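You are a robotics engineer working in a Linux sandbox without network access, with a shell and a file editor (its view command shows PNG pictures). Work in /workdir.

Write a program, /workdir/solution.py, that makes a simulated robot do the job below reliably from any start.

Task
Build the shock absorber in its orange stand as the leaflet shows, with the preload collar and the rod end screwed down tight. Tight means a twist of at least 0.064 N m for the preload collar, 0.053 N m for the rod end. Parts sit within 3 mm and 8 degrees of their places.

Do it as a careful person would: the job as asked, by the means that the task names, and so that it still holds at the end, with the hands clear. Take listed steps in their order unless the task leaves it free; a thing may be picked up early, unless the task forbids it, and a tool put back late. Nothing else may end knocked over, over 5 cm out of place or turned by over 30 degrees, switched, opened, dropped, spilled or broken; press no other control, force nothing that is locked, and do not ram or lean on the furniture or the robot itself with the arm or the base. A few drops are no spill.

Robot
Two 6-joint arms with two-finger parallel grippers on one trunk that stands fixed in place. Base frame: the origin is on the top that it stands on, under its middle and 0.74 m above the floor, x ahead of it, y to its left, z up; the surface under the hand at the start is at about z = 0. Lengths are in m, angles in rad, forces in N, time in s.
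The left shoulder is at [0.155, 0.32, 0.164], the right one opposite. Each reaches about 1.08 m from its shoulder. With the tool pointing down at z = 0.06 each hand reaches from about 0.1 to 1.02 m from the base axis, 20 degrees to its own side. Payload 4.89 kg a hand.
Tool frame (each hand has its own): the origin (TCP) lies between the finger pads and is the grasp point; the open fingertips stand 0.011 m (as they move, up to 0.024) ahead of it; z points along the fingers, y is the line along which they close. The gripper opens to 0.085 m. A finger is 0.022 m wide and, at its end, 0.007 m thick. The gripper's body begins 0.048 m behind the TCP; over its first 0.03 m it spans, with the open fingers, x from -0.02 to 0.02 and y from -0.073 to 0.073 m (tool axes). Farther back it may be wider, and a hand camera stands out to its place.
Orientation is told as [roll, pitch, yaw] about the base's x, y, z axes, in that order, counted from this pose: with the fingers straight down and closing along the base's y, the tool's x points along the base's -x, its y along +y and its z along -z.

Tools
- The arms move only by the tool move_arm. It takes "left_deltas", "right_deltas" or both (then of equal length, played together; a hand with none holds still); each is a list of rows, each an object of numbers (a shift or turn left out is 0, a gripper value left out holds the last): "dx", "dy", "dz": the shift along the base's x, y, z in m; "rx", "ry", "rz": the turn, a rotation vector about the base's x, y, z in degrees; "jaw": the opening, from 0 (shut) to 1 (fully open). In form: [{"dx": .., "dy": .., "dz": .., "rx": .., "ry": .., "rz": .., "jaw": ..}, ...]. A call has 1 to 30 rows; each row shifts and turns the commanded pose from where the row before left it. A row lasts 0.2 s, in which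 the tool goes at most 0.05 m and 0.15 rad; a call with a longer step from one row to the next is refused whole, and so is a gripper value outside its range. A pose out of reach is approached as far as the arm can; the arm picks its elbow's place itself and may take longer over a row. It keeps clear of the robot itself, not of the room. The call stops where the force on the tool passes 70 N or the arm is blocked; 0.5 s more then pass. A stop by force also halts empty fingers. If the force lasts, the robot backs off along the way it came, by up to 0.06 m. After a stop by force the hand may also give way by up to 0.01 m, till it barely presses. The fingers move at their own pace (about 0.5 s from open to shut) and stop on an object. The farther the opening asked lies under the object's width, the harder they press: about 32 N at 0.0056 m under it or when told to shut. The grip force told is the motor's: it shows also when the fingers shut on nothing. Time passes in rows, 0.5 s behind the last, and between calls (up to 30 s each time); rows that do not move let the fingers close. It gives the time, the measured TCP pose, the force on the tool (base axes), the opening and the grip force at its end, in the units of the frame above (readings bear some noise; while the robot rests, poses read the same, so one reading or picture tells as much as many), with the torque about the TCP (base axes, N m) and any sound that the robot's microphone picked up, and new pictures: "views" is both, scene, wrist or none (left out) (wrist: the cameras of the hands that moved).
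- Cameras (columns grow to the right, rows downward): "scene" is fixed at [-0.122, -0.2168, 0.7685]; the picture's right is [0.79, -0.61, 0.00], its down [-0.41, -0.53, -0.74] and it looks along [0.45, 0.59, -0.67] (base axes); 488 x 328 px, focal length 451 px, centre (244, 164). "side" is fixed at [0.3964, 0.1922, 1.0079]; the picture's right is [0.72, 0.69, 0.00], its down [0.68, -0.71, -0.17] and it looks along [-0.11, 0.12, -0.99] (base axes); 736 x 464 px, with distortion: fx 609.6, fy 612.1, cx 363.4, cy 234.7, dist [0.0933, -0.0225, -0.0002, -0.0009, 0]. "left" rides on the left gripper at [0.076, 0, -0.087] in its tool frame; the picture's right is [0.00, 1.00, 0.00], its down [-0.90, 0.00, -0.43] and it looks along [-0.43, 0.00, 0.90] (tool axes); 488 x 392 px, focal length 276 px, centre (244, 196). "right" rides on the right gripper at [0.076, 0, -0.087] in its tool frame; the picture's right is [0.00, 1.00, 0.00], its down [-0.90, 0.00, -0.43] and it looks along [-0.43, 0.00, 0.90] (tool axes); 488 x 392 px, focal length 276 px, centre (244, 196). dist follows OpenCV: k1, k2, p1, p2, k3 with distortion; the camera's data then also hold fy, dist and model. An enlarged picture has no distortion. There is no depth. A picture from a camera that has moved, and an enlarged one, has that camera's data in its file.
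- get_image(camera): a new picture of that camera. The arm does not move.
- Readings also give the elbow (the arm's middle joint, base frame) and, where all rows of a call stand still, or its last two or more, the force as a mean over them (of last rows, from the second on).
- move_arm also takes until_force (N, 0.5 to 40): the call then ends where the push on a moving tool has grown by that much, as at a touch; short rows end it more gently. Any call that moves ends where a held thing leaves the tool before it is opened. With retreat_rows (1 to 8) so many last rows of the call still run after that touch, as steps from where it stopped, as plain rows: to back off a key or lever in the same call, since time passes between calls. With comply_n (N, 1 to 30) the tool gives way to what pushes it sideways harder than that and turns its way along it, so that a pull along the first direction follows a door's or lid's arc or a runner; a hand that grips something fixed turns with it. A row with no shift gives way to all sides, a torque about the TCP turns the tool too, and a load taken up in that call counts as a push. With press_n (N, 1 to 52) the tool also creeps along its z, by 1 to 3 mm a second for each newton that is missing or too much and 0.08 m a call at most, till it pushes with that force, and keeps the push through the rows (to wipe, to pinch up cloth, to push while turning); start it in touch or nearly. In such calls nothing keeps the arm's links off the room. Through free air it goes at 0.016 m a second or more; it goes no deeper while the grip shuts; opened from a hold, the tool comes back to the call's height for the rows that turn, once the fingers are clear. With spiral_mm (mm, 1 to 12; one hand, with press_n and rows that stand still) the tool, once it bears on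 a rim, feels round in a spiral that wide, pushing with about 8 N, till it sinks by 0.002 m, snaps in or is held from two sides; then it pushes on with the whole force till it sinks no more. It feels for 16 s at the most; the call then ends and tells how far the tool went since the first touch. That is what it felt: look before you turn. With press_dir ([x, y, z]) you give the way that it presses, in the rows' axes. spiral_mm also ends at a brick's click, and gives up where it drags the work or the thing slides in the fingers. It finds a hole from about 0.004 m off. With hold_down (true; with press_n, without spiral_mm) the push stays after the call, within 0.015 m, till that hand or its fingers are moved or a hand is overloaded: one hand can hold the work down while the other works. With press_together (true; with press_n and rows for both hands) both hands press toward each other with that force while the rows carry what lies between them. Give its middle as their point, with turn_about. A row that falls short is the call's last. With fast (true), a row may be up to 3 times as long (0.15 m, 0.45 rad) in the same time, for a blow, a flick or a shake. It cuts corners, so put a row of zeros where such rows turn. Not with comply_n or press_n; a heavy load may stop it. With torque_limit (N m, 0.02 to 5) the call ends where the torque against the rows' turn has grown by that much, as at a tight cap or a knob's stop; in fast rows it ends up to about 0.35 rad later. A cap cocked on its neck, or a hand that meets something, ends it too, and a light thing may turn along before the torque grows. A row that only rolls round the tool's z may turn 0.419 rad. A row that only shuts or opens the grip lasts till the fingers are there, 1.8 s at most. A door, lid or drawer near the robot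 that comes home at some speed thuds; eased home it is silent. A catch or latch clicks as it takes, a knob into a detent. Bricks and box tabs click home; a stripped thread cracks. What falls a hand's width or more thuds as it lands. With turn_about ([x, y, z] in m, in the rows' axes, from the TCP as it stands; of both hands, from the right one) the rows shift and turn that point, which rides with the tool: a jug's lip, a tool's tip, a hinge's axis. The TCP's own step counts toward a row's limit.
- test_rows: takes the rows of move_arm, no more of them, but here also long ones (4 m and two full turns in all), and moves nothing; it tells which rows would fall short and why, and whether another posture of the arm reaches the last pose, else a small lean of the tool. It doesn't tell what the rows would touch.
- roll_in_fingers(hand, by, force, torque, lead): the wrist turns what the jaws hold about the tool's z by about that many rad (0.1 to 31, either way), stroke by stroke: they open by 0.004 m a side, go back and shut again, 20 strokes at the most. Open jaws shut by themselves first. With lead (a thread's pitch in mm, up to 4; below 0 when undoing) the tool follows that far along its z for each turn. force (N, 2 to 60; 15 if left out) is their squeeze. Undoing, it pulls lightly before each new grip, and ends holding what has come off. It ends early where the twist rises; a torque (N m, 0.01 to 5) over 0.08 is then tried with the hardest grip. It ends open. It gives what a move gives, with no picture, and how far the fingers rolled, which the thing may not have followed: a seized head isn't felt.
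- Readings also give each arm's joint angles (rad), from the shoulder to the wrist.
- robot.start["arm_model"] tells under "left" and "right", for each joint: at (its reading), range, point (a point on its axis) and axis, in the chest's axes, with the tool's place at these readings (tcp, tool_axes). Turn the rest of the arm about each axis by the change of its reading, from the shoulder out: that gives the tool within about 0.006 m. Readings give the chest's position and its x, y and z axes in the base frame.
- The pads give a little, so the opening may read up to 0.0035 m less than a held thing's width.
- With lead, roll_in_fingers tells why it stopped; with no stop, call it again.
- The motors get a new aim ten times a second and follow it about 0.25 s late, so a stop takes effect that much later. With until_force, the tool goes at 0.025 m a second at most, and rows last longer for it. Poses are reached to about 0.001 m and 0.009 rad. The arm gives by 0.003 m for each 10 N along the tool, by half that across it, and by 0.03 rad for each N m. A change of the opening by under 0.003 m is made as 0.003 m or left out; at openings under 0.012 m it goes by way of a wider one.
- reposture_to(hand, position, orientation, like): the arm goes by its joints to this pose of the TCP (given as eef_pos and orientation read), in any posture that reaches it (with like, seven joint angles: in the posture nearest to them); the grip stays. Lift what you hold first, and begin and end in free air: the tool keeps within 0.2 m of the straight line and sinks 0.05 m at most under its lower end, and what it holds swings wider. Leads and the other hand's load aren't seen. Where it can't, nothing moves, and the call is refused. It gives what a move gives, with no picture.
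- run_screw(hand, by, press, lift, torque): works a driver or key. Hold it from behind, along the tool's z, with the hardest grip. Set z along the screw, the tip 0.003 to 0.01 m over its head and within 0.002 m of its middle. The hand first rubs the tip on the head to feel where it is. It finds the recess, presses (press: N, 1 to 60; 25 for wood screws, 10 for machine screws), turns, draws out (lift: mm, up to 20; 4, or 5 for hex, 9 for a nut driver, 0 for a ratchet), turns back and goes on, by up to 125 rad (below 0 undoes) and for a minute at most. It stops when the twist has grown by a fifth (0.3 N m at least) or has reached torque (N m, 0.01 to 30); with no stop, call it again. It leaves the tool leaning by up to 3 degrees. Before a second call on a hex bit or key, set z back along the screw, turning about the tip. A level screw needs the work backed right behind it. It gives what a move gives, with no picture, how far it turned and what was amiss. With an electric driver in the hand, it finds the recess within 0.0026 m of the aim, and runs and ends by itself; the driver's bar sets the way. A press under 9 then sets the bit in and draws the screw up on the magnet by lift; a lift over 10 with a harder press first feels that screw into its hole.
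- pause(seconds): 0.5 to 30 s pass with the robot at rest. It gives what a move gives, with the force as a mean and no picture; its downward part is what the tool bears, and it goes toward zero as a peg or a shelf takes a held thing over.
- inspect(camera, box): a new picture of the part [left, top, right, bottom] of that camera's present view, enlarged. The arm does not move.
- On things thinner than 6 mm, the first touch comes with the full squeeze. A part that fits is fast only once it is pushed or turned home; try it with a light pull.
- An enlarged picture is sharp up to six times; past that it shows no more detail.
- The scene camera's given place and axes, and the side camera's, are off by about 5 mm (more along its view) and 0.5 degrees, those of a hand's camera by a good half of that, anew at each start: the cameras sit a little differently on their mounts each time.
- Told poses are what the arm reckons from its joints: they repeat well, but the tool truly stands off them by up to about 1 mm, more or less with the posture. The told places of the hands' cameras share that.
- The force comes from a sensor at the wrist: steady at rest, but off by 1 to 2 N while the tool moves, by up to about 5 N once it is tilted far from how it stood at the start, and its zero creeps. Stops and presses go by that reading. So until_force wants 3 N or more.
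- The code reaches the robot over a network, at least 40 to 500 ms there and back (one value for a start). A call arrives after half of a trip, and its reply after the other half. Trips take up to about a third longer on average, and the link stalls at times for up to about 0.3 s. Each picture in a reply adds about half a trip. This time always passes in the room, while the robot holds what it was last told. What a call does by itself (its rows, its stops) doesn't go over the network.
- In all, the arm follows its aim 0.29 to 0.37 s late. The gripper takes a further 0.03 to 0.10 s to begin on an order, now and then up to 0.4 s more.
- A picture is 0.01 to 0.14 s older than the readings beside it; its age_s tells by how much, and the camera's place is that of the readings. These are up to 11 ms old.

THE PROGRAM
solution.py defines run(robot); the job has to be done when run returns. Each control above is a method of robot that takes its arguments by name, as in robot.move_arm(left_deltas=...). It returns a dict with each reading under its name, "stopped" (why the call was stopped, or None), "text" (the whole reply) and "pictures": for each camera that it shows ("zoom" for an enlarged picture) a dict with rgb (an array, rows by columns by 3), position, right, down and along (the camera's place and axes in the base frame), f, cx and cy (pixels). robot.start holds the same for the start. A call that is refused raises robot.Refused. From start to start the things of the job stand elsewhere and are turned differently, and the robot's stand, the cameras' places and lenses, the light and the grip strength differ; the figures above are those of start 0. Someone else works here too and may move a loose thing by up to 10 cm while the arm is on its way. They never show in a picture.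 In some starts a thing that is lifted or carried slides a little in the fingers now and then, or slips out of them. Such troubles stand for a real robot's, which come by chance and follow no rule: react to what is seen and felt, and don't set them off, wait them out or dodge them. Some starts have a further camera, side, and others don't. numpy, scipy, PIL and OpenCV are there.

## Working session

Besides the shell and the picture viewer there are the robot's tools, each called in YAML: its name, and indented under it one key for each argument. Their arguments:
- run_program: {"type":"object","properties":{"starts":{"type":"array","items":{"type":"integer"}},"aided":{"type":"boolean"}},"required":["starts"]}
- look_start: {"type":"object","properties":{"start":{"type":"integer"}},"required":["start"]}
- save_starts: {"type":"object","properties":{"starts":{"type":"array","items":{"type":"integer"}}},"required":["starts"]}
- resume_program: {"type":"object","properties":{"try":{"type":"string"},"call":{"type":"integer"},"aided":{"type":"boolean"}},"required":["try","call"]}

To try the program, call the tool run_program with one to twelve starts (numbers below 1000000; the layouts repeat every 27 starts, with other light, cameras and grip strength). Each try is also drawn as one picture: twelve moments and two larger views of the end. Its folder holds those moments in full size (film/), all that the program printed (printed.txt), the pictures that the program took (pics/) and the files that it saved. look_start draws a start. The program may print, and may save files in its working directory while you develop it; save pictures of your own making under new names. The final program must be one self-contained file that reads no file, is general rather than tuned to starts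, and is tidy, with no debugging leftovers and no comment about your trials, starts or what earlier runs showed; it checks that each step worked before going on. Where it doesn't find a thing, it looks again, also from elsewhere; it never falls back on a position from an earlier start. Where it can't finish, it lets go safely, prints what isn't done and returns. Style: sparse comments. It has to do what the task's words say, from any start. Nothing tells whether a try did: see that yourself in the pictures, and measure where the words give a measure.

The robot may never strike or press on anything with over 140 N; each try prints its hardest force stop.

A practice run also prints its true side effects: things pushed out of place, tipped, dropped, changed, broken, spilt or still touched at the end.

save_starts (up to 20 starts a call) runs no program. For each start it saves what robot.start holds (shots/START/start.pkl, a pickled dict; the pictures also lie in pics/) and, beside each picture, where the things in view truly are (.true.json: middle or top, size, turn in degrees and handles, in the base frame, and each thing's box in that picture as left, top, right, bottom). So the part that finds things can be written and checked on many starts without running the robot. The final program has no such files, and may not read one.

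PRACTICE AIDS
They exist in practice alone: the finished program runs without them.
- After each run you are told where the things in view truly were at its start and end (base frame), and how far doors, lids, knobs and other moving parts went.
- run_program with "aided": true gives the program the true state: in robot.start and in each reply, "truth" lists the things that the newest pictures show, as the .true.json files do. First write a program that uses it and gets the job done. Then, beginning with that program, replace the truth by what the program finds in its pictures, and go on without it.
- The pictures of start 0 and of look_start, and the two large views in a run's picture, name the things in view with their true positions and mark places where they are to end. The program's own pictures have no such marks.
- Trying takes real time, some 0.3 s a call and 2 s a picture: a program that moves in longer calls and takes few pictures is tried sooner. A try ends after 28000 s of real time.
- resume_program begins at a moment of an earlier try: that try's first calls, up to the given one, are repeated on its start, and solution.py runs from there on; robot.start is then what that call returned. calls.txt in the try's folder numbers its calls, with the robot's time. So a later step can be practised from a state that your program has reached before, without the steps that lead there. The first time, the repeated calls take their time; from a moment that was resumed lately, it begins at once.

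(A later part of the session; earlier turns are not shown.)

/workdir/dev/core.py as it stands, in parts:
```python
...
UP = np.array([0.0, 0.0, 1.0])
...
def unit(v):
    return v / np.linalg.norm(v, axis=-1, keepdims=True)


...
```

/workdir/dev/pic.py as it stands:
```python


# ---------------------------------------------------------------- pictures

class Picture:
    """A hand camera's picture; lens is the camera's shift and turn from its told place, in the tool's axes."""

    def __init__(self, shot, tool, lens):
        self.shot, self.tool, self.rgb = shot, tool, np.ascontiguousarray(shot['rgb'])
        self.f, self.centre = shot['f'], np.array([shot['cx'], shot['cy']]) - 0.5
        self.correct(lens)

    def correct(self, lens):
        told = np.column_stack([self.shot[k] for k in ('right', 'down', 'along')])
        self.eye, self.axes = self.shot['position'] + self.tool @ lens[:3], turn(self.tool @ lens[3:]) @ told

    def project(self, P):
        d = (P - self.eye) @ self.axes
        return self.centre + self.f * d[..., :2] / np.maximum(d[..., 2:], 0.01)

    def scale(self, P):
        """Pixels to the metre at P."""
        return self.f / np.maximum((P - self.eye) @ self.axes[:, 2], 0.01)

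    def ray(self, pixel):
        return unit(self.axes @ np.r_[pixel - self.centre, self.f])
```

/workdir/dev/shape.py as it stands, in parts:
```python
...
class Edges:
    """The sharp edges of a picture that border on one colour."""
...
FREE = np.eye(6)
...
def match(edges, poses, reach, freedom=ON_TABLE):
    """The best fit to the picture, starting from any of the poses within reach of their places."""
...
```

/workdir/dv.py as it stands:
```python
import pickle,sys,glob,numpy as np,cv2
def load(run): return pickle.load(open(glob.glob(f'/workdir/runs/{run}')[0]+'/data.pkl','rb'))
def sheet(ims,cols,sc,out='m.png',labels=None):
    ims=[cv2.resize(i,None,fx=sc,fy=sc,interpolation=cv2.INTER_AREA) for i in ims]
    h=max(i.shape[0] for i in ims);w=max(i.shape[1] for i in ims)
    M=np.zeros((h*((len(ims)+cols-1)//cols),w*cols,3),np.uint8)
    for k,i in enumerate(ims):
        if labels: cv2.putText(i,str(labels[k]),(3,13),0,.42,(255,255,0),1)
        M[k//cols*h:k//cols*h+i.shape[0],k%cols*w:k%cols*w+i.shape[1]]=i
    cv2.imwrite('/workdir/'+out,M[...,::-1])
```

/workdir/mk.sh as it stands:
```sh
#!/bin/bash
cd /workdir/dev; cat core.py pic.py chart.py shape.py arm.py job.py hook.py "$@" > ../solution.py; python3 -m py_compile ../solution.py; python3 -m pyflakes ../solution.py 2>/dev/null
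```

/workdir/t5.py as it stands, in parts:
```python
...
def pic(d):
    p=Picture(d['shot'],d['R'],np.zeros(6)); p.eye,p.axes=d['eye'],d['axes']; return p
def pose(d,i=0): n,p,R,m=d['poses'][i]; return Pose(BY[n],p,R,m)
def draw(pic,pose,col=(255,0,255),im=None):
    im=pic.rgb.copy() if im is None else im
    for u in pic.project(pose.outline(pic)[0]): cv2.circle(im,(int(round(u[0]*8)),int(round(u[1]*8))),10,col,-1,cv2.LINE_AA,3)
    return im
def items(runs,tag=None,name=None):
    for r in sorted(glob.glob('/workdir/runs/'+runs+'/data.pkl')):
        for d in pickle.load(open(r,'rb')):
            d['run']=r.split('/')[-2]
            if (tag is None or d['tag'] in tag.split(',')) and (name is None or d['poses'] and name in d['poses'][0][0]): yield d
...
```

run_program:
  starts: [5,1,4,2,3]
  aided: true

```text
start 5: the program ran to its end; ended at 6 s after 4 calls; force stops 0; side effects: none; picture: runs/031_start5/film.png
truly, at the start (base frame, m): short spring middle [0.437, 0.194, 0.009], turned -42.0 degrees; spring coupler middle [0.189, 0.322, 0.007], turned 16.0 degrees; bump stop middle [0.21, 0.363, 0.007], turned -67.0 degrees; long spring middle [0.237, 0.447, 0.023], turned -147.0 degrees; spring seat middle [0.274, 0.545, 0.006], turned 47.0 degrees; preload collar middle [0.254, 0.306, 0.006], turned -152.0 degrees; rod end middle [0.149, 0.065, 0.005], turned 171.0 degrees; gearbox cover middle [0.325, -0.078, 0.016], turned -87.0 degrees; peg stand middle [0.31, 0.18, 0.009], turned -90.0 degrees; skate bearing middle [0.226, -0.038, 0.017], turned -90.0 degrees; shock body middle [0.25, 0.37, 0.075], turned -90.0 degrees; skate bearing middle [0.226, -0.08, 0.017], turned -90.0 degrees; skate bearing middle [0.184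, -0.038, 0.017], turned -90.0 degrees; skate bearing middle [0.226, -0.122, 0.017], turned -90.0 degrees; skate bearing middle [0.184, -0.08, 0.017], turned -90.0 degrees; bearing rack middle [0.205, -0.08, 0.009], turned -90.0 degrees
truly, at the end (base frame, m): short spring middle [0.437, 0.194, 0.009], turned -42.0 degrees; spring coupler middle [0.189, 0.322, 0.007], turned 16.0 degrees; bump stop middle [0.21, 0.363, 0.007], turned -67.0 degrees; long spring middle [0.237, 0.447, 0.023], turned -147.0 degrees; spring seat middle [0.274, 0.545, 0.006], turned 47.0 degrees; preload collar middle [0.254, 0.306, 0.006], turned -152.0 degrees; rod end middle [0.149, 0.065, 0.005], turned 171.0 degrees
t: 6.3
left_eef_pos: [-0.0741, 0.2581, 0.4882]
left_orientation: [-0.002, 0.003, -1.571]
left_contact_force: [-0.5, 0.9, 0.4]
left_moment: [-0.13, -0.07, 0.0]
left_grip_width: 0.0853
left_grasp_force: 0.1
left_joint angles: [1.569, -0.648, 0.0, 1.599, 0.946, 1.569, -0.002]
left_elbow: [0.052, 0.676, 0.503]
right_eef_pos: [0.3345, 0.0999, 0.4485]
right_orientation: [0.003, 0.22, 0.0]
right_contact_force: [-0.6, -0.6, -0.4]
right_moment: [0.06, -0.08, -0.02]
right_grip_width: 0.0853
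right_grasp_force: 0.0
right_joint angles: [0.789, 0.314, 0.0, 0.915, 1.073, 1.414, 0.777]
right_elbow: [0.147, -0.322, 0.5682]
chest position: [0.0001, -0.0001, 0.1641]
chest axes: [[1.0, 0.0001, 0.0], [-0.0001, 1
calls 4 t 6.3 cpu 1

start 1: the program ran to its end; ended at 157 s after 61 calls; force stops 0; side effects: none; picture: runs/031_start1/film.png
truly, at the start (base frame, m): short spring middle [0.204, 0.198, 0.009], turned -9.0 degrees; spring coupler middle [0.191, 0.343, 0.007], turned 35.0 degrees; bump stop middle [0.094, 0.249, 0.007], turned -74.0 degrees; long spring middle [0.376, 0.332, 0.023], turned 156.0 degrees; spring seat middle [0.172, 0.046, 0.006], turned -1.0 degrees; preload collar middle [0.245, 0.111, 0.006], turned 142.0 degrees; rod end middle [0.306, 0.353, 0.005], turned 64.0 degrees; peg stand middle [0.31, 0.08, 0.009], turned -90.0 degrees; leaflet middle [0.53, 0.405, 0.133], turned -89.0 degrees; shock body middle [0.25, 0.27, 0.075], turned -90.0 degrees; gearbox cover middle [0.325, -0.178, 0.016], turned -87.0 degrees; skate bearing middle [0.226, -0.138, 0.017], turned -90.0 degrees; skate bearing middle [0.184, -0.138, 0.017], turned -90.0 degrees; skate bearing middle [0.226, -0.18, 0.017], turned -90.0 degrees; bearing rack middle [0.205, -0.18, 0.009], turned -90.0 degrees; skate bearing middle [0.184, -0.18, 0.017], turned -90.0 degrees
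truly, at the end (base frame, m): short spring middle [0.204, 0.198, 0.009], turned -9.0 degrees; spring coupler middle [0.191, 0.343, 0.007], turned 35.0 degrees; bump stop middle [0.094, 0.249, 0.007], turned -74.0 degrees; long spring middle [0.404, 0.382, 0.023], turned 151.0 degrees; spring seat middle [0.172, 0.046, 0.006], turned -1.0 degrees; preload collar middle [0.245, 0.111, 0.006], turned 142.0 degrees; rod end middle [0.345, 0.196, 0.006], turned -109.0 degrees; shock body middle [0.25, 0.27, 0.075], turned -90.0 degrees; peg stand middle [0.31, 0.08, 0.009], turned -90.0 degrees; leaflet middle [0.53, 0.405, 0.133], turned -89.0 degrees; skate bearing middle [0.226, -0.138, 0.017], turned -90.0 degrees; skate bearing middle [0.184, -0.138, 0.017], turned -90.0 degrees; gearbox cover middle [0.325, -0.178, 0.016], turned -87.0 degrees; skate bearing middle [0.226, -0.18, 0.017], turned -90.0 degrees; bearing rack middle [0.205, -0.18, 0.009], turned -90.0 degrees
Traceback (most recent call last):
  File "solution.py", line 1446, in run
    try: (globals().get('experiment') or real_run)(REC)
         ~~~~~~~~~~~~~~~~~~~~~~~~~~~~~~~~~~~~~~~~~^^^^^
  File "solution.py", line 1463, in experiment
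    while not b.fetch(ROD_END): pass
              ~~~~~~~^^^^^^^^^
  File "solution.py", line 1179, in fetch
    self.pick(arm, part, side_view, heading, tilt)
    ~~~~~~~~~^^^^^^^^^^^^^^^^^^^^^^^^^^^^^^^^^^^^^
  File "solution.py", line 1116, in pick
    arm.line(arm.aim_p + HOVER * UP)
    ~~~~~~~~^^^^^^^^^^^^^^^^^^^^^^^^
  File "solution.py", line 725, in line
    return self.play(poses + poses[-1:] * still, **options)
           ~~~~~~~~~^^^^^^^^^^^^^^^^^^^^^^^^^^^^^^^^^^^^^^^
  File "solution.py", line 708, in play
    raise Dropped('it slipped out of the fingers')
<run_path>.Dropped: it slipped out of the fingers
Traceback (most recent call last):
  File "solution.py", line 1446, in run
    try: (globals().get('experiment') or real_run)(REC)
         ~~~~~~~~~~~~~~~~~~~~~~~~~~~~~~~~~~~~~~~~~^^^^^
  File "solution.py", line 1463, in experiment
    while not b.fetch(ROD_END): pass
              ~~~~~~~^^^^^^^^^
  File "solution.py", line 1179, in fetch
    self.pick(arm, part, side_view, heading, tilt)
    ~~~~~~~~~^^^^^^^^^^^^^^^^^^^^^^^^^^^^^^^^^^^^^
  File "solution.py", line 1116, in pick
    arm.line(arm.aim_p + HOVER * UP)
    ~~~~~~~~^^^^^^^^^^^^^^^^^^^^^^^^
  File "solution.py", line 725, in line
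    return self.play(poses + poses[-1:] * still, **options)
           ~~~~~~~~~^^^^^^^^^^^^^^^^^^^^^^^^^^^^^^^^^^^^^^^
  File "solution.py", line 708, in play
    raise Dropped('it slipped out of the fingers')
<run_path>.Dropped: it slipped out of the fingers

calls 61 t 156.8 cpu 23

start 4: the program ran to its end; ended at 113 s after 51 calls; force stops 0; side effects: none; picture: runs/031_start4/film.png
truly, at the start (base frame, m): short spring middle [0.288, -0.125, 0.009], turned 17.0 degrees; spring coupler middle [0.297, 0.099, 0.007], turned 158.0 degrees; bump stop middle [0.32, 0.027, 0.007], turned 12.0 degrees; long spring middle [0.454, -0.064, 0.023], turned 18.0 degrees; spring seat middle [0.494, -0.273, 0.006], turned 164.0 degrees; preload collar middle [0.23, -0.006, 0.006], turned 78.0 degrees; rod end middle [0.214, -0.117, 0.005], turned -66.0 degrees; leaflet middle [0.627, 0.112, 0.133], turned -90.0 degrees; shock body middle [0.3, -0.03, 0.075], turned -90.0 degrees; leaflet middle [0.619, -0.72, 0.133], turned -90.0 degrees; gearbox cover middle [0.375, -0.478, 0.016], turned -87.0 degrees
truly, at the end (base frame, m): short spring middle [0.288, -0.125, 0.009], turned 17.0 degrees; spring coupler middle [0.297, 0.099, 0.007], turned 158.0 degrees; bump stop middle [0.32, 0.027, 0.007], turned 12.0 degrees; long spring middle [0.454, -0.064, 0.023], turned 18.0 degrees; spring seat middle [0.494, -0.273, 0.006], turned 164.0 degrees; preload collar middle [0.23, -0.006, 0.006], turned 78.0 degrees; rod end middle [0.3, -0.03, 0.145], turned 58.0 degrees; shock body middle [0.3, -0.03, 0.075], turned -90.0 degrees; peg stand middle [0.36, -0.22, 0.009], turned -90.0 degrees; leaflet middle [0.627, 0.112, 0.133], turned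 -90.0 degrees
touch True [ 0.0026 -0.0013 -0.0001] [ 0.5 -1.6 -0.1] [ 0.003  -0.0019 -0.    ]
None ["left joints allow a turn about the tool's z of: [3.316, -2.618]", 'the left tool went since the first touch: [0.0024, 0.0045, -0.0022]'] 17.5 [ 0.0047  0.0029 -0.002 ] [-2.3 -2.3  6.1] 0.0116
{'name': 'rod end', 'centre': [0.3, -0.03, 0.145], 'size': [0.012, 0.01, 0.027], 'yaw': 58.0, 'tilt': 0, 'foot_top_z': [0.132, 0.159], 'n': 51}
calls 51 t 112.6 cpu 7

start 2: the program ran to its end; ended at 122 s after 54 calls; force stops 0; side effects: none; picture: runs/031_start2/film.png
truly, at the start (base frame, m): short spring middle [0.412, -0.295, 0.009], turned -180.0 degrees; spring coupler middle [0.21, -0.1, 0.007], turned 160.0 degrees; bump stop middle [0.243, -0.208, 0.007], turned 27.0 degrees; long spring middle [0.261, 0.084, 0.023], turned 160.0 degrees; spring seat middle [0.094, -0.065, 0.006], turned 105.0 degrees; preload collar middle [0.358, -0.157, 0.006], turned -23.0 degrees; rod end middle [0.306, -0.282, 0.005], turned -32.0 degrees; leaflet middle [0.595, -0.08, 0.133], turned -98.0 degrees; gearbox cover middle [0.375, -0.578, 0.016], turned -87.0 degrees; skate bearing middle [0.276, -0.58, 0.017], turned -90.0 degrees; skate bearing middle [0.276, -0.538, 0.017], turned -90.0 degrees; skate bearing middle [0.276, -0.622, 0.017], turned -90.0 degrees; shock body middle [0.3, -0.13, 0.075], turned -90.0 degrees; bearing rack middle [0.255, -0.58, 0.009], turned -90.0 degrees; leaflet middle [0.619, -0.82, 0.133], turned -90.0 degrees; peg stand middle [0.36, -0.32, 0.009], turned -90.0 degrees
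truly, at the end (base frame, m): short spring middle [0.412, -0.295, 0.009], turned -180.0 degrees; spring coupler middle [0.21, -0.1, 0.007], turned 160.0 degrees; bump stop middle [0.243, -0.208, 0.007], turned 27.0 degrees; long spring middle [0.261, 0.084, 0.023], turned 160.0 degrees; spring seat middle [0.094, -0.065, 0.006], turned 105.0 degrees; preload collar middle [0.358, -0.157, 0.006], turned -23.0 degrees; rod end middle [0.3, -0.13, 0.145], turned 73.0 degrees; shock body middle [0.3, -0.13, 0.075], turned -89.0 degrees; peg stand middle [0.36, -0.32, 0.009], turned -90.0 degrees; leaflet middle [0.595, -0.08, 0.133], turned -98.0 degrees
touch True [ 0.0002  0.0005 -0.0026] [1.6 0.6 0.5] [0. 0. 0.]
None ["left joints allow a turn about the tool's z of: [3.316, -2.618]", 'the left tool went since the first touch: [0.0022, 0.0049, -0.0018]'] 17.400000000000006 [ 0.0024  0.0053 -0.0047] [-1.  -1.8  5.6] 0.0101
{'name': 'rod end', 'centre': [0.3, -0.13, 0.145], 'size': [0.012, 0.01, 0.027], 'yaw': 73.0, 'tilt': 0, 'foot_top_z': [0.132, 0.159], 'n': 54}
calls 54 t 122.2 cpu 8

start 3: the program ran to its end; ended at 152 s after 74 calls; force stops 0; side effects: none; picture: runs/031_start3/film.png
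truly, at the start (base frame, m): short spring middle [0.374, 0.23, 0.009], turned -121.0 degrees; spring coupler middle [0.452, 0.263, 0.007], turned 108.0 degrees; bump stop middle [0.271, 0.219, 0.007], turned 48.0 degrees; long spring middle [0.186, 0.126, 0.023], turned -132.0 degrees; spring seat middle [0.415, 0.083, 0.006], turned 102.0 degrees; preload collar middle [0.297, 0.474, 0.006], turned -66.0 degrees; rod end middle [0.256, 0.35, 0.005], turned 48.0 degrees; peg stand middle [0.36, 0.08, 0.009], turned -90.0 degrees; shock body middle [0.3, 0.27, 0.075], turned -90.0 degrees; gearbox cover middle [0.375, -0.178, 0.016], turned -87.0 degrees; skate bearing middle [0.276, -0.138, 0.017], turned -90.0 degrees
truly, at the end (base frame, m): short spring middle [0.374, 0.23, 0.009], turned -121.0 degrees; spring coupler middle [0.452, 0.263, 0.007], turned 108.0 degrees; bump stop middle [0.271, 0.219, 0.007], turned 48.0 degrees; long spring middle [0.186, 0.126, 0.023], turned -132.0 degrees; spring seat middle [0.415, 0.083, 0.006], turned 102.0 degrees; preload collar middle [0.297, 0.474, 0.006], turned -66.0 degrees; rod end middle [0.509, 0.092, 0.005], turned 61.0 degrees; shock body middle [0.3, 0.27, 0.075], turned -90.0 degrees; peg stand middle [0.36, 0.08, 0.009], turned -90.0 degrees; leaflet middle [0.607, 0.452, 0.133], turned -88.0 degrees; skate bearing middle [0.276, -0.138, 0.017], turned -90.0 degrees; skate bearing middle [0.234, -0.138, 0.017], turned -90.0 degrees; gearbox cover middle [0.375, -0.178, 0.016], turned -87.0 degrees; skate bearing middle [0.276, -0.18, 0.017], turned -90.0 degrees
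touch True [ 0.003  -0.0017 -0.0007] [ 0.9 -0.5  3.4] [ 0.0025 -0.0016  0.    ]
None ["right joints allow a turn about the tool's z of: [5.061, -1.047]", 'the right tool went since the first touch: [0.0052, -0.0021, 0.0001]'] 17.400000000000006 [ 0.0083 -0.0037 -0.0006] [-1.  -0.2 10.6] 0.0101
{'name': 'rod end', 'centre': [0.509, 0.092, 0.005], 'size': [0.012, 0.01, 0.027], 'yaw': 61.0, 'tilt': 95, 'foot_top_z': [-0.002, 0.011], 'n': 74}
calls 74 t 151.9 cpu 12
```

```bash
cd /workdir; for s in 1 2 3 18; do echo == $s; awk '/identify rod end/{f=1} f' runs/029_start$s/log.txt | grep -E "grasp|grip|held|lowered|heading|TROUBLE" | sed 's/<rod end//g; s/ax \[[^]]*\]//2' | cut -c1-200 | head -34; done; grep -h held runs/031_start[234]/log.txt | cut -c1-200
```

```text
== 1
271   673 grasp right True [153.6258  45.    ] None
278   689 grip 0.0099 20.4 [ 0.0007 -0.0003  0.0007]
279   691 rod end heading 0.41000000000000014 327.6928066932802
282   699 held  [246.5 272.5 162.2] ax [-0.02 -0.02  1.  ] m 0.62 err [-3.5  1.5  0.2] tilt 0>   [249.6 271.3 160.8]  m 0.74 err [-0.4  0.3 -1.2] tilt 0>
285   706 lowered True [0.0004 0.0004 0.1355] 0.1318 [0.9 1.  0.2]
288   709 held  [249.9 270.9 160.7] ax [0.01 0.01 1.  ] m 0.63 err [-3.1  1.9  0.7] tilt 2>   [249.5 271.1 160.8]  m 0.62 err [-3.5  2.1  0.8] tilt 2>
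291   716 lowered True [ 0.0003 -0.0005  0.1356] 0.1318 [0.9 0.4 0.3]
294   719 held  [248.8 270.9 160.7] ax [-0.   -0.01  1.  ] m 0.64 err [-4.2  1.9  0.7] tilt 1>   [248.9 271.  160.5]  m 0.63 err [-4.1  2.   0.5] tilt 1>
297   726 lowered True [ 0.0017 -0.0009  0.1356] 0.1318 [0.9 0.7 0.5]
300   729 held  [249.3 270.2 160.2] ax [0.   0.01 1.  ] m 0.63 err [-3.7  1.2  0.2] tilt 2>   [249.1 270.6 160.3]  m 0.64 err [-3.9  1.6  0.3] tilt 2>
303   735 lowered True [-0.0009  0.001   0.1361] 0.1318 [1.  0.3 0.6]
306   738 held  [249.1 271.5 160.2] ax [ 0. -0.  1.] m 0.63 err [-2.9  1.5  0.2] tilt 2>   [249.1 271.2 160.4]  m 0.63 err [-2.9  1.2  0.4] tilt 2>
309   745 lowered False [ 0.0035 -0.0025  0.1286] 0.1318 [0.5 0.7 0. ]
312   749 held  [248.6 270.9 160.9] ax [0.01 0.   1.  ] m 0.63 err [-3.4  1.9  0.9] tilt 2>   [248.7 271.  160.7]  m 0.63 err [-3.3  2.   0.7] tilt 2>
315   756 lowered True [-0.0028  0.0019  0.1368] 0.1318 [0.9 1.  0.3]
316   757 TROUBLE it would not go over the rod
327   782 grasp right True [39.3074 53.    ] None
327   782 TROUBLE there is no free way for the arm
334   794 grasp right True [37.9147 53.    ] None
334   794 TROUBLE there is no free way for the arm
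341   804 grasp right True [37.8701 53.    ] None
341   804 TROUBLE there is no free way for the arm
348   814 grasp right True [37.523 53.   ] None
348   814 TROUBLE there is no free way for the arm
355   825 grasp right True [38.9927 53.    ] None
355   825 TROUBLE there is no free way for the arm
362   834 grasp right True [38.1102 53.    ] None
362   834 TROUBLE there is no free way for the arm
369   844 grasp right True [38.7248 53.    ] None
369   844 TROUBLE there is no free way for the arm
376   854 grasp right True [38.1748 53.    ] None
376   854 TROUBLE there is no free way for the arm
383   864 grasp right True [38.4485 53.    ] None
383   864 TROUBLE there is no free way for the arm
== 2
234   492 grasp left True [58.7362 40.    ] None
241   504 grip 0.0101 23.1 [-0.0003 -0.0006 -0.0001]
242   505 rod end heading 0.41000000000000014 147.63425763901716
245   512 held  [ 303.2 -134.1  160.2] ax [-0.02 -0.04  1.  ] m 0.64 err [ 4.2 -3.1 -0.8] tilt 1>   [ 299.9 -130.7  161. ]  m 0.75 err [ 0.9  0.3 -0. ] tilt 1>
248   516 lowered True [-0.0006 -0.0002  0.1348] 0.1318 [1.2 0.4 0. ]
251   519 held  [ 300.2 -131.   160.6] ax [ 0. -0.  1.] m 0.62 err [ 4.2 -3.  -0.4] tilt 1>   [ 300.  -130.8  160.6]  m 0.64 err [ 4.  -2.8 -0.4] tilt 1>
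254   524 lowered True [ 0.0008 -0.0006  0.135 ] 0.1318 [ 1.7  0.5 -0.3]
257   526 held  [ 298.8 -130.   160.6] ax [-0.01 -0.01  1.  ] m 0.64 err [ 3.8 -4.  -0.4] tilt 1>   [ 299.3 -130.1  160.7]  m 0.62 err [ 4.3 -4.1 -0.3] tilt 1>
260   531 lowered False [-0.0017  0.0015  0.1291] 0.1318 [1.2 0.6 0.1]
263   534 held  [ 299.2 -130.1  160.7] ax [0.01 0.01 1.  ] m 0.63 err [ 4.2 -3.1 -0.3] tilt 2>   [ 298.9 -130.3  160.5]  m 0.64 err [ 3.9 -3.3 -0.5] tilt 2>
266   538 lowered True [ 0.0014 -0.0005  0.1352] 0.1318 [1.7 0.3 0.3]
269   541 held  [ 299.  -131.3  160.9] ax [-0.   -0.01  1.  ] m 0.64 err [ 4.  -3.3 -0.1] tilt 2>   [ 299.2 -131.4  160.8]  m 0.63 err [ 4.2 -3.4 -0.2] tilt 2>
272   545 lowered False [-0.0032  0.002   0.1283] 0.1318 [ 1.3  0.4 -0.3]
275   548 held  [ 299.5 -131.5  160.6] ax [ 0. -0.  1.] m 0.65 err [ 3.5 -3.5 -0.4] tilt 2>   [ 299.3 -131.5  160.8]  m 0.64 err [ 3.3 -3.5 -0.2] tilt 2>
278   553 lowered True [ 0.0042 -0.0026  0.1368] 0.1318 [ 1.5  0.2 -0.3]
279   554 TROUBLE it would not go over the rod
290   576 grasp left True [198.7231  53.    ] None
297   587 grip 0.0117 22.8 [ 0.0005  0.0002 -0.0004]
298   589 rod end heading 0.41000000000000014 147.63425763901716
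301   596 held  [ 300.9 -132.5  160.3] ax [0.01 0.02 1.  ] m 0.81 err [ 2.9 -2.5 -0.7] tilt 1>   [ 299.  -130.4  161.1]  m 0.79 err [ 1.  -0.4  0.1] tilt 1>
304   601 lowered True [-0.0003  0.0006  0.134 ] 0.1318 [0.2 0.1 0.5]
307   604 held  [ 299.6 -131.   161.3] ax [0.01 0.   1.  ] m 0.80 err [ 1.6 -2.  -0.7] tilt 0>   [ 300.1 -131.3  160.7]  m 0.81 err [ 2.1 -2.3 -1.3] tilt 0>
310   609 lowered True [ 0.0003 -0.0005  0.1344] 0.1318 [1.2 0.1 0.1]
313   611 held  [ 299.8 -131.3  160.3] ax [ 0. -0.  1.] m 0.78 err [ 1.8 -2.3 -0.7] tilt 1>   [ 299.7 -131.1  160.5]  m 0.80 err [ 1.7 -2.1 -0.5] tilt 1>
316   616 lowered False [-0.0027  0.0014  0.1286] 0.1318 [ 0.8  0.1 -0.5]
319   619 held  [ 298.9 -130.6  160.7] ax [ 0.   -0.01  1.  ] m 0.80 err [ 1.9 -2.6 -1.3] tilt 1>   [ 299.3 -130.6  161.1]  m 0.78 err [ 2.3 -2.6 -0.9] tilt 1>
322   624 lowered True [ 0.0022 -0.0007  0.1319] 0.1318 [ 1.2 -0.2  0.5]
== 3
271   517 grasp right True [138.0567   0.    ] 0.0
278   530 grip 0.0119 36.8 [-0.0003 -0.0001 -0.0004]
287   545 grasp right True [163.9685  45.    ] None
294   557 grip 0.0101 37.0 [-0.0002 -0.0001  0.0001]
295   558 rod end heading 0.41000000000000014 327.4422267526952
298   566 held  [296.9 271.4 162.4] ax [0.01 0.02 1.  ] m 0.67 err [-3.1  1.4  0.4] tilt 3>   [300.4 269.4 160.9]  m 0.69 err [ 0.4 -0.6 -1.1] tilt 3>
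301   571 lowered True [-0.     -0.0001  0.1361] 0.1318 [ 1.1 -0.4  3.7]
304   573 held  [301.  268.9 159.9] ax [0.01 0.01 1.  ] m 0.66 err [-3.   0.9  0.9] tilt 1>   [300.9 269.3 160. ]  m 0.67 err [-3.1  1.3  1. ] tilt 1>
307   578 lowered True [ 0.0001 -0.0002  0.1359] 0.1318 [ 0.7 -0.5  3.4]
310   580 held  [300.6 269.3 160.2] ax [-0.   -0.01  1.  ] m 0.63 err [-3.4  1.3  1.2] tilt 1>   [300.9 269.1 160.1]  m 0.66 err [-3.1  1.1  1.1] tilt 1>
313   585 lowered False [ 0.0017 -0.0012  0.1289] 0.1318 [ 0.8 -0.4  2.6]
316   588 held  [300.3 269.3 160.3] ax [-0.   -0.01  1.  ] m 0.65 err [-3.7  1.3  0.3] tilt 1>   [300.5 269.4 160.4]  m 0.63 err [-3.5  1.4  0.4] tilt 1>
319   593 lowered True [-0.0015  0.0004  0.136 ] 0.1318 [ 0.5 -0.3  3.2]
322   595 held  [301.  269.4 160.6] ax [-0.01 -0.01  1.  ] m 0.66 err [-3.   1.4  0.6] tilt 1>   [300.4 269.4 160.4]  m 0.65 err [-3.6  1.4  0.4] tilt 1>
325   600 lowered False [ 0.0043 -0.0022  0.1294] 0.1318 [ 1.4 -0.1  2.7]
328   603 held  [299.9 269.9 160.1] ax [0.02 0.03 1.  ] m 0.60 err [-3.1  0.9  0.1] tilt 1>   [300.6 269.9 160.8]  m 0.66 err [-2.4  0.9  0.8] tilt 1>
331   608 lowered True [-0.0033  0.0021  0.1368] 0.1318 [ 0.8 -0.1  3.6]
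332   609 TROUBLE it would not go over the rod
343   630 grasp right True [139.4266  53.    ] None
350   642 grip 0.0101 36.9 [-0.0001  0.0001  0.0002]
351   644 rod end heading 0.41000000000000014 147.44222675269518
354   650 held  [302.9 266.8 161. ] ax [0.01 0.02 1.  ] m 0.58 err [ 2.9 -3.2  0. ] tilt 2>   [300.5 270.1 160.5]  m 0.74 err [ 0.5  0.1 -0.5] tilt 2>
357   655 lowered True [0.0004 0.0005 0.1351] 0.1318 [-0.9  1.7  0.8]
360   657 held  [300.1 269.5 160.5] ax [0.   0.01 1.  ] m 0.59 err [ 3.1 -3.5 -0.5] tilt 3>   [300.4 269.3 160.6]  m 0.58 err [ 3.4 -3.7 -0.4] tilt 3>
363   662 lowered True [-0.0002  0.0004  0.135 ] 0.1318 [-0.6  2.1  0.9]
366   665 held  [300.1 269.9 160.2] ax [-0.   -0.01  1.  ] m 0.58 err [ 3.1 -3.1  0.2] tilt 4>   [300.5 269.6 160.4]  m 0.59 err [ 3.5 -3.4  0.4] tilt 4>
369   670 lowered True [-0.0014  0.0014  0.1352] 0.1318 [-0.6  2.1  1. ]
372   672 held  [301.  269.1 160.5] ax [0.01 0.01 1.  ] m 0.57 err [ 3.  -2.9  0.5] tilt 3>   [300.5 269.3 160.3]  m 0.58 err [ 2.5 -2.7  0.3] tilt 3>
375   677 lowered True [ 0.0021 -0.0016  0.1333] 0.1318 [-0.7  2.   0.9]
== 18
230   486 grasp left True [120.1887  53.    ] None
237   497 grip 0.0118 21.9 [ 0.0004 -0.0002 -0.0002]
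238   498 rod end heading 0.41000000000000014 147.68303674363295
241   504 held  [ 302.6 -130.9  158.5] ax [ 0. -0.  1.] m 0.79 err [ 1.6 -0.9 -0.5] tilt 1>   [ 300.6 -130.4  160.1]  m 0.73 err [-0.4 -0.4  1.1] tilt 1>
244   509 lowered True [-0.0005  0.0001  0.1313] 0.1318 [2.  0.4 0.6]
 45    97 held <rod end [ 299.7 -130.5  154.6] ax [-0. -0.  1.] m 0.76 err [ 0.7 -0.5  0.6] tilt 3> 
 49   102 held <rod end [ 299.8 -130.3  146. ] ax [-0. -0.  1.] m 0.76 err [ 0.8 -0.3  1. ] tilt 0> 
 51   119 held <rod end [ 302.  -125.3  143.9] ax [-0.    0.01  1.  ] m 0.76 err [ 1.  -0.3 -2.1] tilt 2> 
 65   127 held <rod end [300.9 269.1 154.7] ax [-0.  0.  1.] m 0.69 err [ 0.9 -0.9 -1.3] tilt 1> 
 69   131 held <rod end [303.7 267.7 148. ] ax [0. 0. 1.] m 0.69 err [ 0.7 -0.3 -1. ] tilt 1> 
 71   149 held <rod end [309.  265.6 148. ] ax [ 0. -0.  1.] m 0.69 err [ 1.  -0.4 -1. ] tilt 0> 
 42    88 held <rod end [298.9 -29.8 154.4] ax [-0. -0.  1.] m 0.72 err [-0.1  0.2  3.4] tilt 1> 
 46    92 held <rod end [301.6 -30.8 148.5] ax [-0. -0.  1.] m 0.72 err [-0.4  0.2  3.5] tilt 1> 
 48   110 held <rod end [303.6 -26.5 146.6] ax [-0.    0.01  1.  ] m 0.72 err [-0.4 -0.5  0.6] tilt 2> 
```

```bash
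cd /workdir; python3 t5.py '031_start[234]' held
```

```text
(no output)
```

View /workdir/m.png

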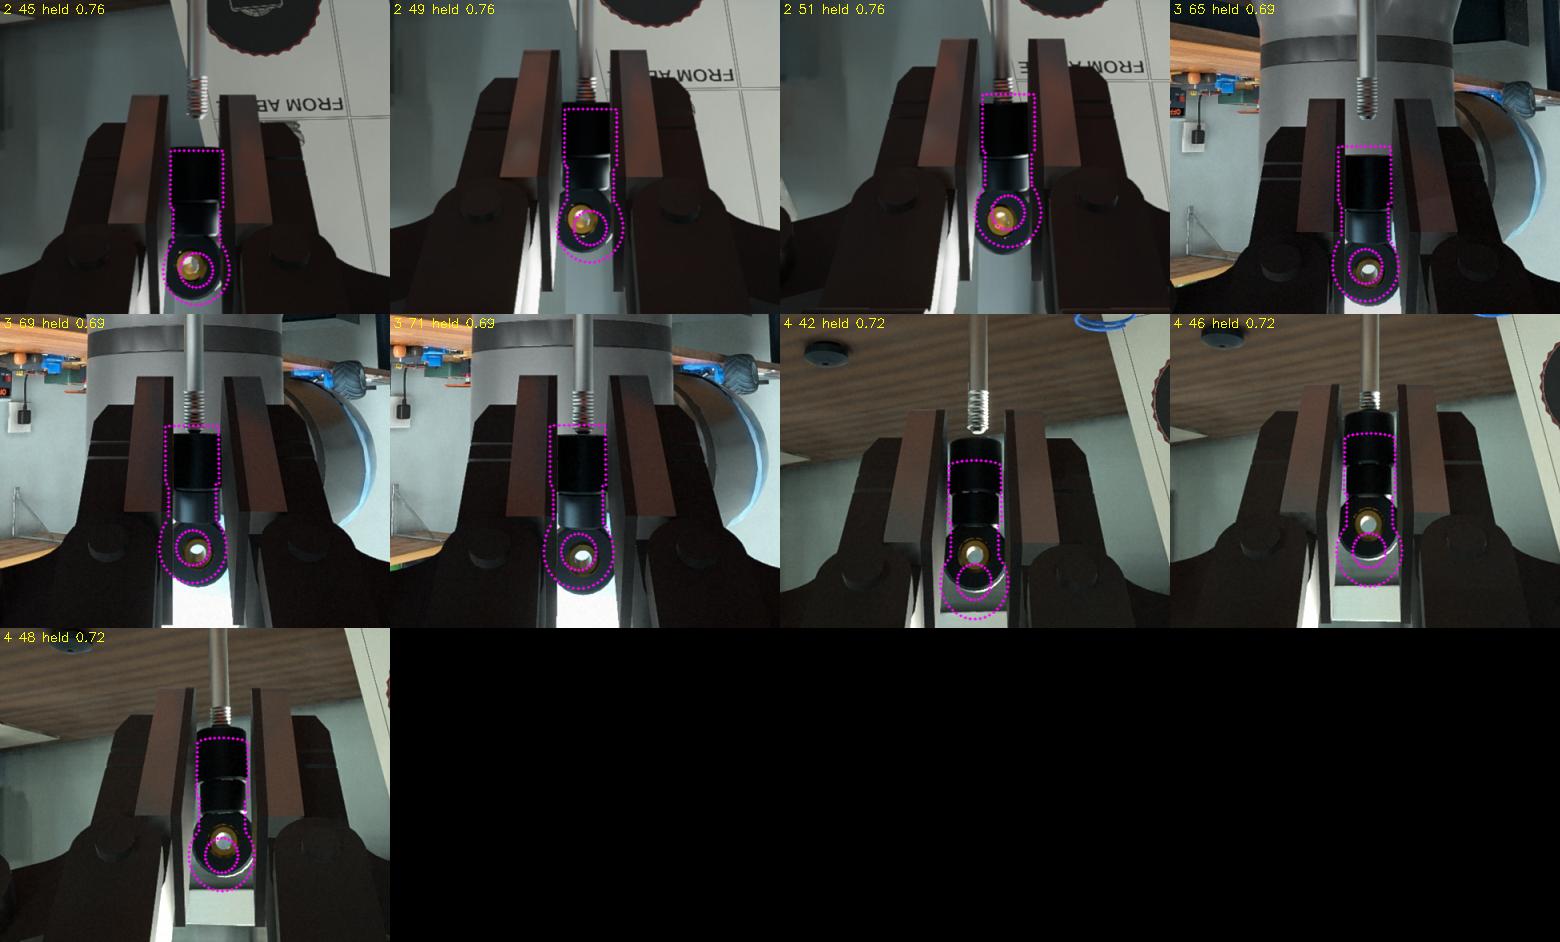

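```bash
cd /workdir; cat > dev/e21.py <<'E'
def experiment(robot):
    def f(n):
        r=robot.pause(seconds=1); print(n,r['left_eef_pos'],r['left_contact_force'],r['left_moment'])
    def m(dz): robot.move_arm(left_deltas=[dict(dz=dz/3)]*3)
    f('hover'); f('hover'); m(-.004); f('lower'); m(.004); f('up')
    robot.move_arm(left_deltas=[dict(dz=-.002)]*10,until_force=4); f('down')
    robot.move_arm(left_deltas=[dict(jaw=.25)]); f('open'); m(.016); f('empty up'); m(-.002); f('empty')
E
./mk.sh e21.py; for n in "preload collar" "short spring" "spring coupler" "bump stop" "long spring" "spring seat"; do echo "== $n"; for s in 0 1 2 3 4 5 18; do awk -v n="$n" 'index($0,"held <" n){h=$0} /lowered/&&h{l=$0; h2=h; h=""} index($0,"stack <" n)&&l{match(h2,/err \[[^]]*\]/); e1=substr(h2,RSTART,RLENGTH); r=substr(h2,RSTART+RLENGTH); match(r,/err \[[^]]*\]/); e2=substr(r,RSTART,RLENGTH); match(l,/lowered [^]]*\]/); ll=substr(l,RSTART,RLENGTH); match($0,/m 0.*tilt [0-9]*/); print "fit",e1,"prior",e2,ll,"stack",substr($0,RSTART,RLENGTH); l=""}' runs/029_start$s/log.txt; done; done
```

```text
== preload collar
fit err [-1.6 -0.1 -2.3] prior err [-2.1  1.  -0.8] lowered True [-0.0001 -0.0003  0.0425] stack m 0.60 err [-2.  -0.7 -2.8] tilt 0
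fit err [-0.7  0.8 -0.5] prior err [-0.7  0.3 -0.2] lowered True [-0.0002  0.0003  0.0442] stack m 0.54 err [-1.2  0.2 -0.4] tilt 0
fit err [-0.1 -0.8 -1.5] prior err [ 0.6 -0.2 -0.7] lowered True [ 0.0002 -0.0007  0.0433] stack m 0.57 err [ 0.4 -1.  -1.3] tilt 0
fit err [ 1.2 -0.3 -1.1] prior err [ 1.5 -0.4  0.3] lowered True [0.0001 0.0003 0.043 ] stack m 0.61 err [ 0.  -0.6 -1. ] tilt 0
fit err [-1.2 -0.1 -0.5] prior err [-0.4 -0.4 -0. ] lowered True [-0.0001  0.      0.0435] stack m 0.55 err [-1.   0.1 -0.9] tilt 0
fit err [-1.   0.1  1.6] prior err [-0.2 -0.4  0.1] lowered True [-0.0005  0.0001  0.0456] stack m 0.55 err [-0.2  0.1  1.2] tilt 0
fit err [ 0.5 -0.1 -0.6] prior err [-0.4 -1.   0.2] lowered True [ 0.0007 -0.0005  0.0437] stack m 0.59 err [ 0.3 -1.1 -0.6] tilt 0
== short spring
fit err [-0.5  0.5 -1.4] prior err [ 0.8 -0.4 -0. ] lowered True [ 0.0003 -0.0003  0.0477] stack m 0.65 err [-2.  -0.2 -1.7] tilt 0
fit err [-0.2  0.8 -0.4] prior err [-0.   0.3  0.1] lowered True [0.0006 0.0003 0.0486] stack m 0.64 err [-0.5  0.2  0.9] tilt 0
fit err [-0.5 -0.5 -0.1] prior err [0.4 0.1 0.1] lowered True [-0.0004 -0.0002  0.0489] stack m 0.62 err [-0.4 -0.9  0.3] tilt 0
fit err [ 0.4 -0.3 -0.1] prior err [0.2 0.1 0.1] lowered True [-0.0002  0.0005  0.0488] stack m 0.64 err [ 0.  -0.5  0.4] tilt 0
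fit err [-1.3  0.1 -0.4] prior err [-1.1  0.7 -0.2] lowered True [0.0001 0.0002 0.0489] stack m 0.64 err [-0.7  0.4  0. ] tilt 0
fit err [-0.1  0.8  1.5] prior err [ 0.7 -0.1  0.1] lowered True [-0.      0.0003  0.0509] stack m 0.70 err [-0.2  0.2  5.9] tilt 0
fit err [-0.2  0.5  1.4] prior err [-0.1  0.5  5.1] lowered True [ 0.     -0.0005  0.0511] stack m 0.68 err [-0.7 -0.3  2.3] tilt 0
fit err [ 0.7 -0.4 -0.3] prior err [ 0.5 -1.5  0.2] lowered True [0.0003 0.0007 0.0488] stack m 0.66 err [ 0.5 -0.6  1.4] tilt 0
== spring coupler
fit err [-0.5  0.6 -0.3] prior err [-0.7  0.  -0.5] lowered True [0.0003 0.     0.064 ] stack m 0.78 err [-0.7  0.7  2.3] tilt 0
fit err [-0.6 -0.9 -1. ] prior err [ 0.5 -0.6 -0.5] lowered True [ 0.0002 -0.0005  0.0629] stack m 0.81 err [ 0.1 -0.4  1.5] tilt 0
fit err [ 0.8 -0.8 -1.3] prior err [ 0.9 -0.8 -0. ] lowered True [0.     0.     0.0627] stack m 0.77 err [ 0.3 -0.1  0.6] tilt 0
fit err [-1.3 -0.1 -0.7] prior err [-1.1  0.4 -0.5] lowered True [-0.0001  0.0001  0.0637] stack m 0.79 err [-0.7  0.3  1.5] tilt 0
fit err [-0.5  0.4  2. ] prior err [-0.2  0.3  0.4] lowered True [-0.0002 -0.0001  0.0653] stack m 0.79 err [-0.8 -0.2  3.2] tilt 0
fit err [ 0.3  0.2 -0.1] prior err [-0.5 -0.5  0.2] lowered True [-0.0003  0.0001  0.0634] stack m 0.79 err [-0.1 -0.2  1.7] tilt 0
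== bump stop
fit err [-0.3  0.3 -0.8] prior err [ -0.1   0.8 -10.8] lowered True [0.0004 0.0009 0.0918] stack m 0.73 err [-0.8  0.7  2.9] tilt 0
fit err [-0.5 -1.  -6.4] prior err [-0.4  0.5 -1.1] lowered True [0.0005 0.0007 0.1272] stack m 0.78 err [-0.1 -0.7  2. ] tilt 0
fit err [ 0.8 -0.8 -5.5] prior err [ 0.9 -1.  -3.7] lowered True [ 0.0002 -0.0005  0.1216] stack m 0.70 err [ 0.7 -1.2  1.8] tilt 0
fit err [-0.7  0.1 -7.3] prior err [ 0.   0.  -1.2] lowered True [-0.0005 -0.0001  0.0852] stack m 0.76 err [-1.2  0.1  1.6] tilt 0
fit err [ 0.8  0.2 -5.4] prior err [ 0.4 -1.2 -1.1] lowered True [-0.0002  0.      0.0869] stack m 0.73 err [ 0.3 -0.9  2.1] tilt 0
== long spring
fit err [-0.5  1.2  1.6] prior err [-0.6  0.7 -0. ] lowered True [-0.0003  0.0004  0.0746] stack m 0.68 err [-1.   1.1  2.4] tilt 0
fit err [-0.3 -0.8  0.6] prior err [ 0.5 -0.2  0.3] lowered True [-0.0004  0.      0.0738] stack m 0.62 err [-1.  -0.6 -4.4] tilt 0
fit err [ 0.9 -0.7 -0.3] prior err [-0.  -0.6 -0.7] lowered True [ 0.0006 -0.0007  0.0736] stack m 0.70 err [ 0.3 -0.2  1.7] tilt 0
fit err [-0.6  0.1  0.8] prior err [-0.   0.4 -0.1] lowered True [-0.0004  0.0005  0.0744] stack m 0.61 err [-1.3 -0.1  1.6] tilt 0
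fit err [ 1.3 -0.6  1.1] prior err [-0.9  0.2  0.6] lowered True [-0.0004  0.0006  0.0742] stack m 0.63 err [ 0.  -0.7 -0.1] tilt 0
== spring seat
fit err [-0.3  1.3  0. ] prior err [-0.2  0.7  0.1] lowered True [-0.0006  0.      0.1158] stack m 0.74 err [-1.   1.1 -0. ] tilt 0
fit err [-0.9 -0.4 -1.1] prior err [ 0.  -0.1 -0.5] lowered True [-0.0002 -0.0001  0.1149] stack m 0.77 err [-0.5 -0.7 -1. ] tilt 0
fit err [ 0.6 -0.5 -0.8] prior err [ 0.3 -0.2 -0.3] lowered True [ 0.0003 -0.0004  0.1153] stack m 0.76 err [ 0.8 -1.  -1.1] tilt 0
fit err [-1.5 -0.2 -0.4] prior err [-0.7 -0.1 -0.1] lowered True [-0.     -0.      0.1151] stack m 0.74 err [-0.9  0.5 -0.6] tilt 0
fit err [ 0.7 -1.   0.1] prior err [-0.1 -1.  -0.3] lowered True [-0.0001  0.      0.1159] stack m 0.74 err [ 0.5 -0.7 -0.5] tilt 0
```

resume_program:
  try: "029_start4"
  call: 280
  aided: true

```text
start 4: the program ran to its end; ended at 597 s after 14 calls; force stops 0; side effects: shock body tipped; picture: runs/032_start4/film.png
truly, at the start (base frame, m): short spring middle [0.288, -0.125, 0.009], turned 17.0 degrees; spring coupler middle [0.297, 0.099, 0.007], turned 158.0 degrees; bump stop middle [0.32, 0.027, 0.007], turned 12.0 degrees; long spring middle [0.454, -0.064, 0.023], turned 18.0 degrees; spring seat middle [0.494, -0.273, 0.006], turned 164.0 degrees; preload collar middle [0.23, -0.006, 0.006], turned 78.0 degrees; rod end middle [0.214, -0.117, 0.005], turned -66.0 degrees; leaflet middle [0.627, 0.112, 0.133], turned -90.0 degrees; shock body middle [0.3, -0.03, 0.075], turned -90.0 degrees; leaflet middle [0.619, -0.72, 0.133], turned -90.0 degrees; gearbox cover middle [0.375, -0.478, 0.016], turned -87.0 degrees
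truly, at the end (base frame, m): short spring middle [0.369, -0.045, 0.014], turned -123.0 degrees; spring coupler middle [0.38, -0.052, 0.014], turned 58.0 degrees; bump stop middle [0.407, -0.071, 0.016], turned 59.0 degrees; long spring middle [0.402, -0.066, 0.013], turned -122.0 degrees; spring seat middle [0.424, -0.079, 0.014], turned 61.0 degrees; preload collar middle [0.358, -0.039, 0.015], turned 60.0 degrees; rod end middle [0.443, -0.091, 0.013], turned -123.0 degrees; shock body middle [0.383, -0.054, 0.014], turned 40.0 degrees; peg stand middle [0.36, -0.22, 0.009], turned -90.0 degrees; leaflet middle [0.627, 0.112, 0.133], turned -90.0 degrees; skate bearing middle [0.276, -0.438, 0.017], turned -90.0 degrees
hover [0.282, -0.0192, 0.1667] [0.2, -0.3, -0.8] [0.01, 0.04, 0.02]
hover [0.282, -0.0192, 0.1667] [0.0, -0.2, -0.7] [-0.01, 0.03, 0.03]
lower [0.282, -0.019, 0.1637] [-0.3, -0.7, 2.6] [0.04, -0.05, 0.1]
up [0.2819, -0.0191, 0.166] [-0.6, -0.7, -1.3] [0.04, -0.08, 0.11]
down [0.2821, -0.0192, 0.1638] [0.0, -0.5, 0.3] [0.0, -0.02, 0.06]
open [0.2821, -0.0193, 0.1638] [-0.2, -0.3, 0.1] [0.01, -0.01, 0.07]
empty up [0.2821, -0.0194, 0.1796] [-0.4, 0.0, 0.0] [-0.03, -0.04, 0.04]
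empty [0.282, -0.0192, 0.1776] [0.3, -0.5, -0.1] [0.02, 0.03, 0.04]
calls 14 t 596.7 cpu 1
```

```bash
cd /workdir; cat > t7.py <<'E'
from t5 import *
ims=[];lab=[]
for d in items('029_*','aside'):
    P=pic(d); p0=pose(d); sh=p0.shape; t=d['truth'].get(sh.name)
    present=np.hypot(*(np.array(t['centre'][:2])-p0.p[:2]))<.01
    if not present and d['n']>130: continue
    fr=np.array([np.r_[unit(np.cross(P.axes[:,2],UP)),0,0,0],FREE[2]])
    s=match(Edges(P,sh.colour),[p0],.012,fr)
    print(d['run'][9:],d['n'],sh.name,present,'%.2f'%s.match,((s.middle-t['centre'])*1000).round(1),'foot-seat %.1f'%((s.p[2]-sh.seat)*1000))
    ims.append(draw(P,s)); lab.append('%s %.2f'%(d['run'][9:],s.match))
sheet(ims[:30],6,3.2/6,labels=lab[:30])
E
python3 t7.py | sort -k3,4 -s
```

```text
1 221 bump stop True 0.54 [-0.6  0.7  0.2] foot-seat 0.7
18 177 bump stop True 0.53 [ 0.6 -0.7 -1. ] foot-seat -0.5
2 181 bump stop True 0.55 [-0.5 -0.7 -0.7] foot-seat -0.2
3 215 bump stop True 0.58 [ 0.8 -1.   0.3] foot-seat 0.8
4 194 bump stop True 0.56 [-0.7  0.  -0.9] foot-seat -0.4
1 245 long spring True 0.49 [-0.5  0.6  1.2] foot-seat 1.2
18 201 long spring True 0.52 [ 0.2 -0.3 -1. ] foot-seat -1.0
2 205 long spring True 0.50 [-0.3 -0.9 -0.6] foot-seat -0.6
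3 239 long spring True 0.52 [ 0.5 -0.5  1. ] foot-seat 1.0
4 218 long spring True 0.52 [-1.4 -0.4 -1. ] foot-seat -1.0
0 65 preload collar True 0.48 [-1.3 -0.8 -0.7] foot-seat -0.2
0 147 preload collar True 0.45 [-1.5 -1.4 -0.8] foot-seat -4.2
1 51 preload collar True 0.42 [-0.8 -0.  -0.3] foot-seat 0.3
1 129 preload collar True 0.42 [-0.8  0.1 -0.4] foot-seat -3.9
13 47 preload collar False 0.15 [-87.7  -0.8  28.7] foot-seat -15.8
13 70 preload collar False 0.16 [-110.6   -1.2   29.6] foot-seat -14.8
13 90 preload collar False 0.16 [-109.7    2.4   29. ] foot-seat -15.4
13 110 preload collar False 0.15 [-109.7    1.3   28.8] foot-seat -15.7
13 130 preload collar False 0.17 [-111.9   -2.    29.5] foot-seat -15.0
18 52 preload collar True 0.47 [ 0.7 -0.9 -1.4] foot-seat -0.8
18 106 preload collar True 0.45 [ 0.5 -0.6 -1.3] foot-seat -4.8
2 52 preload collar True 0.47 [ 0.1 -0.7 -1.2] foot-seat -0.7
2 110 preload collar True 0.46 [-0.1 -0.2 -1.2] foot-seat -4.6
3 52 preload collar True 0.47 [ 0.8 -0.6  0. ] foot-seat 0.6
3 122 preload collar True 0.45 [ 0.8 -0.9 -0.1] foot-seat -3.5
4 67 preload collar True 0.47 [-1.1 -0.5 -1.3] foot-seat -0.7
4 122 preload collar True 0.45 [-0.9 -0.1 -1.7] foot-seat -5.1
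5 49 preload collar True 0.47 [-0.6 -0.2 -0.3] foot-seat 0.2
5 143 preload collar True 0.44 [-0.8  0.  -0.2] foot-seat -3.6
0 171 short spring True 0.50 [-1.6 -0.8  0.2] foot-seat 0.2
1 168 short spring True 0.44 [-0.5  0.1  0.1] foot-seat 0.1
18 130 short spring True 0.45 [ 0.3 -0.7 -1. ] foot-seat -1.0
2 134 short spring True 0.53 [-0.2 -0.5 -0.2] foot-seat -0.2
3 146 short spring True 0.53 [ 0.7 -0.6  1.1] foot-seat 1.1
4 146 short spring True 0.45 [-0.8  0.  -1.1] foot-seat -1.1
5 175 short spring True 0.48 [-0.6  0.2  0.6] foot-seat 0.6
5 194 short spring True 0.49 [-0.9 -0.1  0.8] foot-seat 0.8
1 192 spring coupler True 0.40 [-0.8  0.8  0.4] foot-seat 0.4
18 154 spring coupler True 0.43 [ 0.4  0.1 -0.3] foot-seat -0.3
2 158 spring coupler True 0.46 [-0.2  0.2 -0.1] foot-seat -0.1
3 170 spring coupler True 0.40 [ 0.5 -0.5  0.7] foot-seat 0.7
4 170 spring coupler True 0.46 [-0.8  0.  -0.7] foot-seat -0.7
5 218 spring coupler True 0.41 [-1.  -0.3  0.5] foot-seat 0.5
1 268 spring seat True 0.54 [-0.7  0.6  0.6] foot-seat 1.1
18 224 spring seat True 0.61 [ 0.5 -0.7 -0.8] foot-seat -0.3
2 228 spring seat True 0.59 [-0.4 -0.8 -0.3] foot-seat 0.2
3 262 spring seat True 0.59 [ 0.8 -1.   0.7] foot-seat 1.2
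4 242 spring seat True 0.53 [-1.   0.2 -0.9] foot-seat -0.4
```

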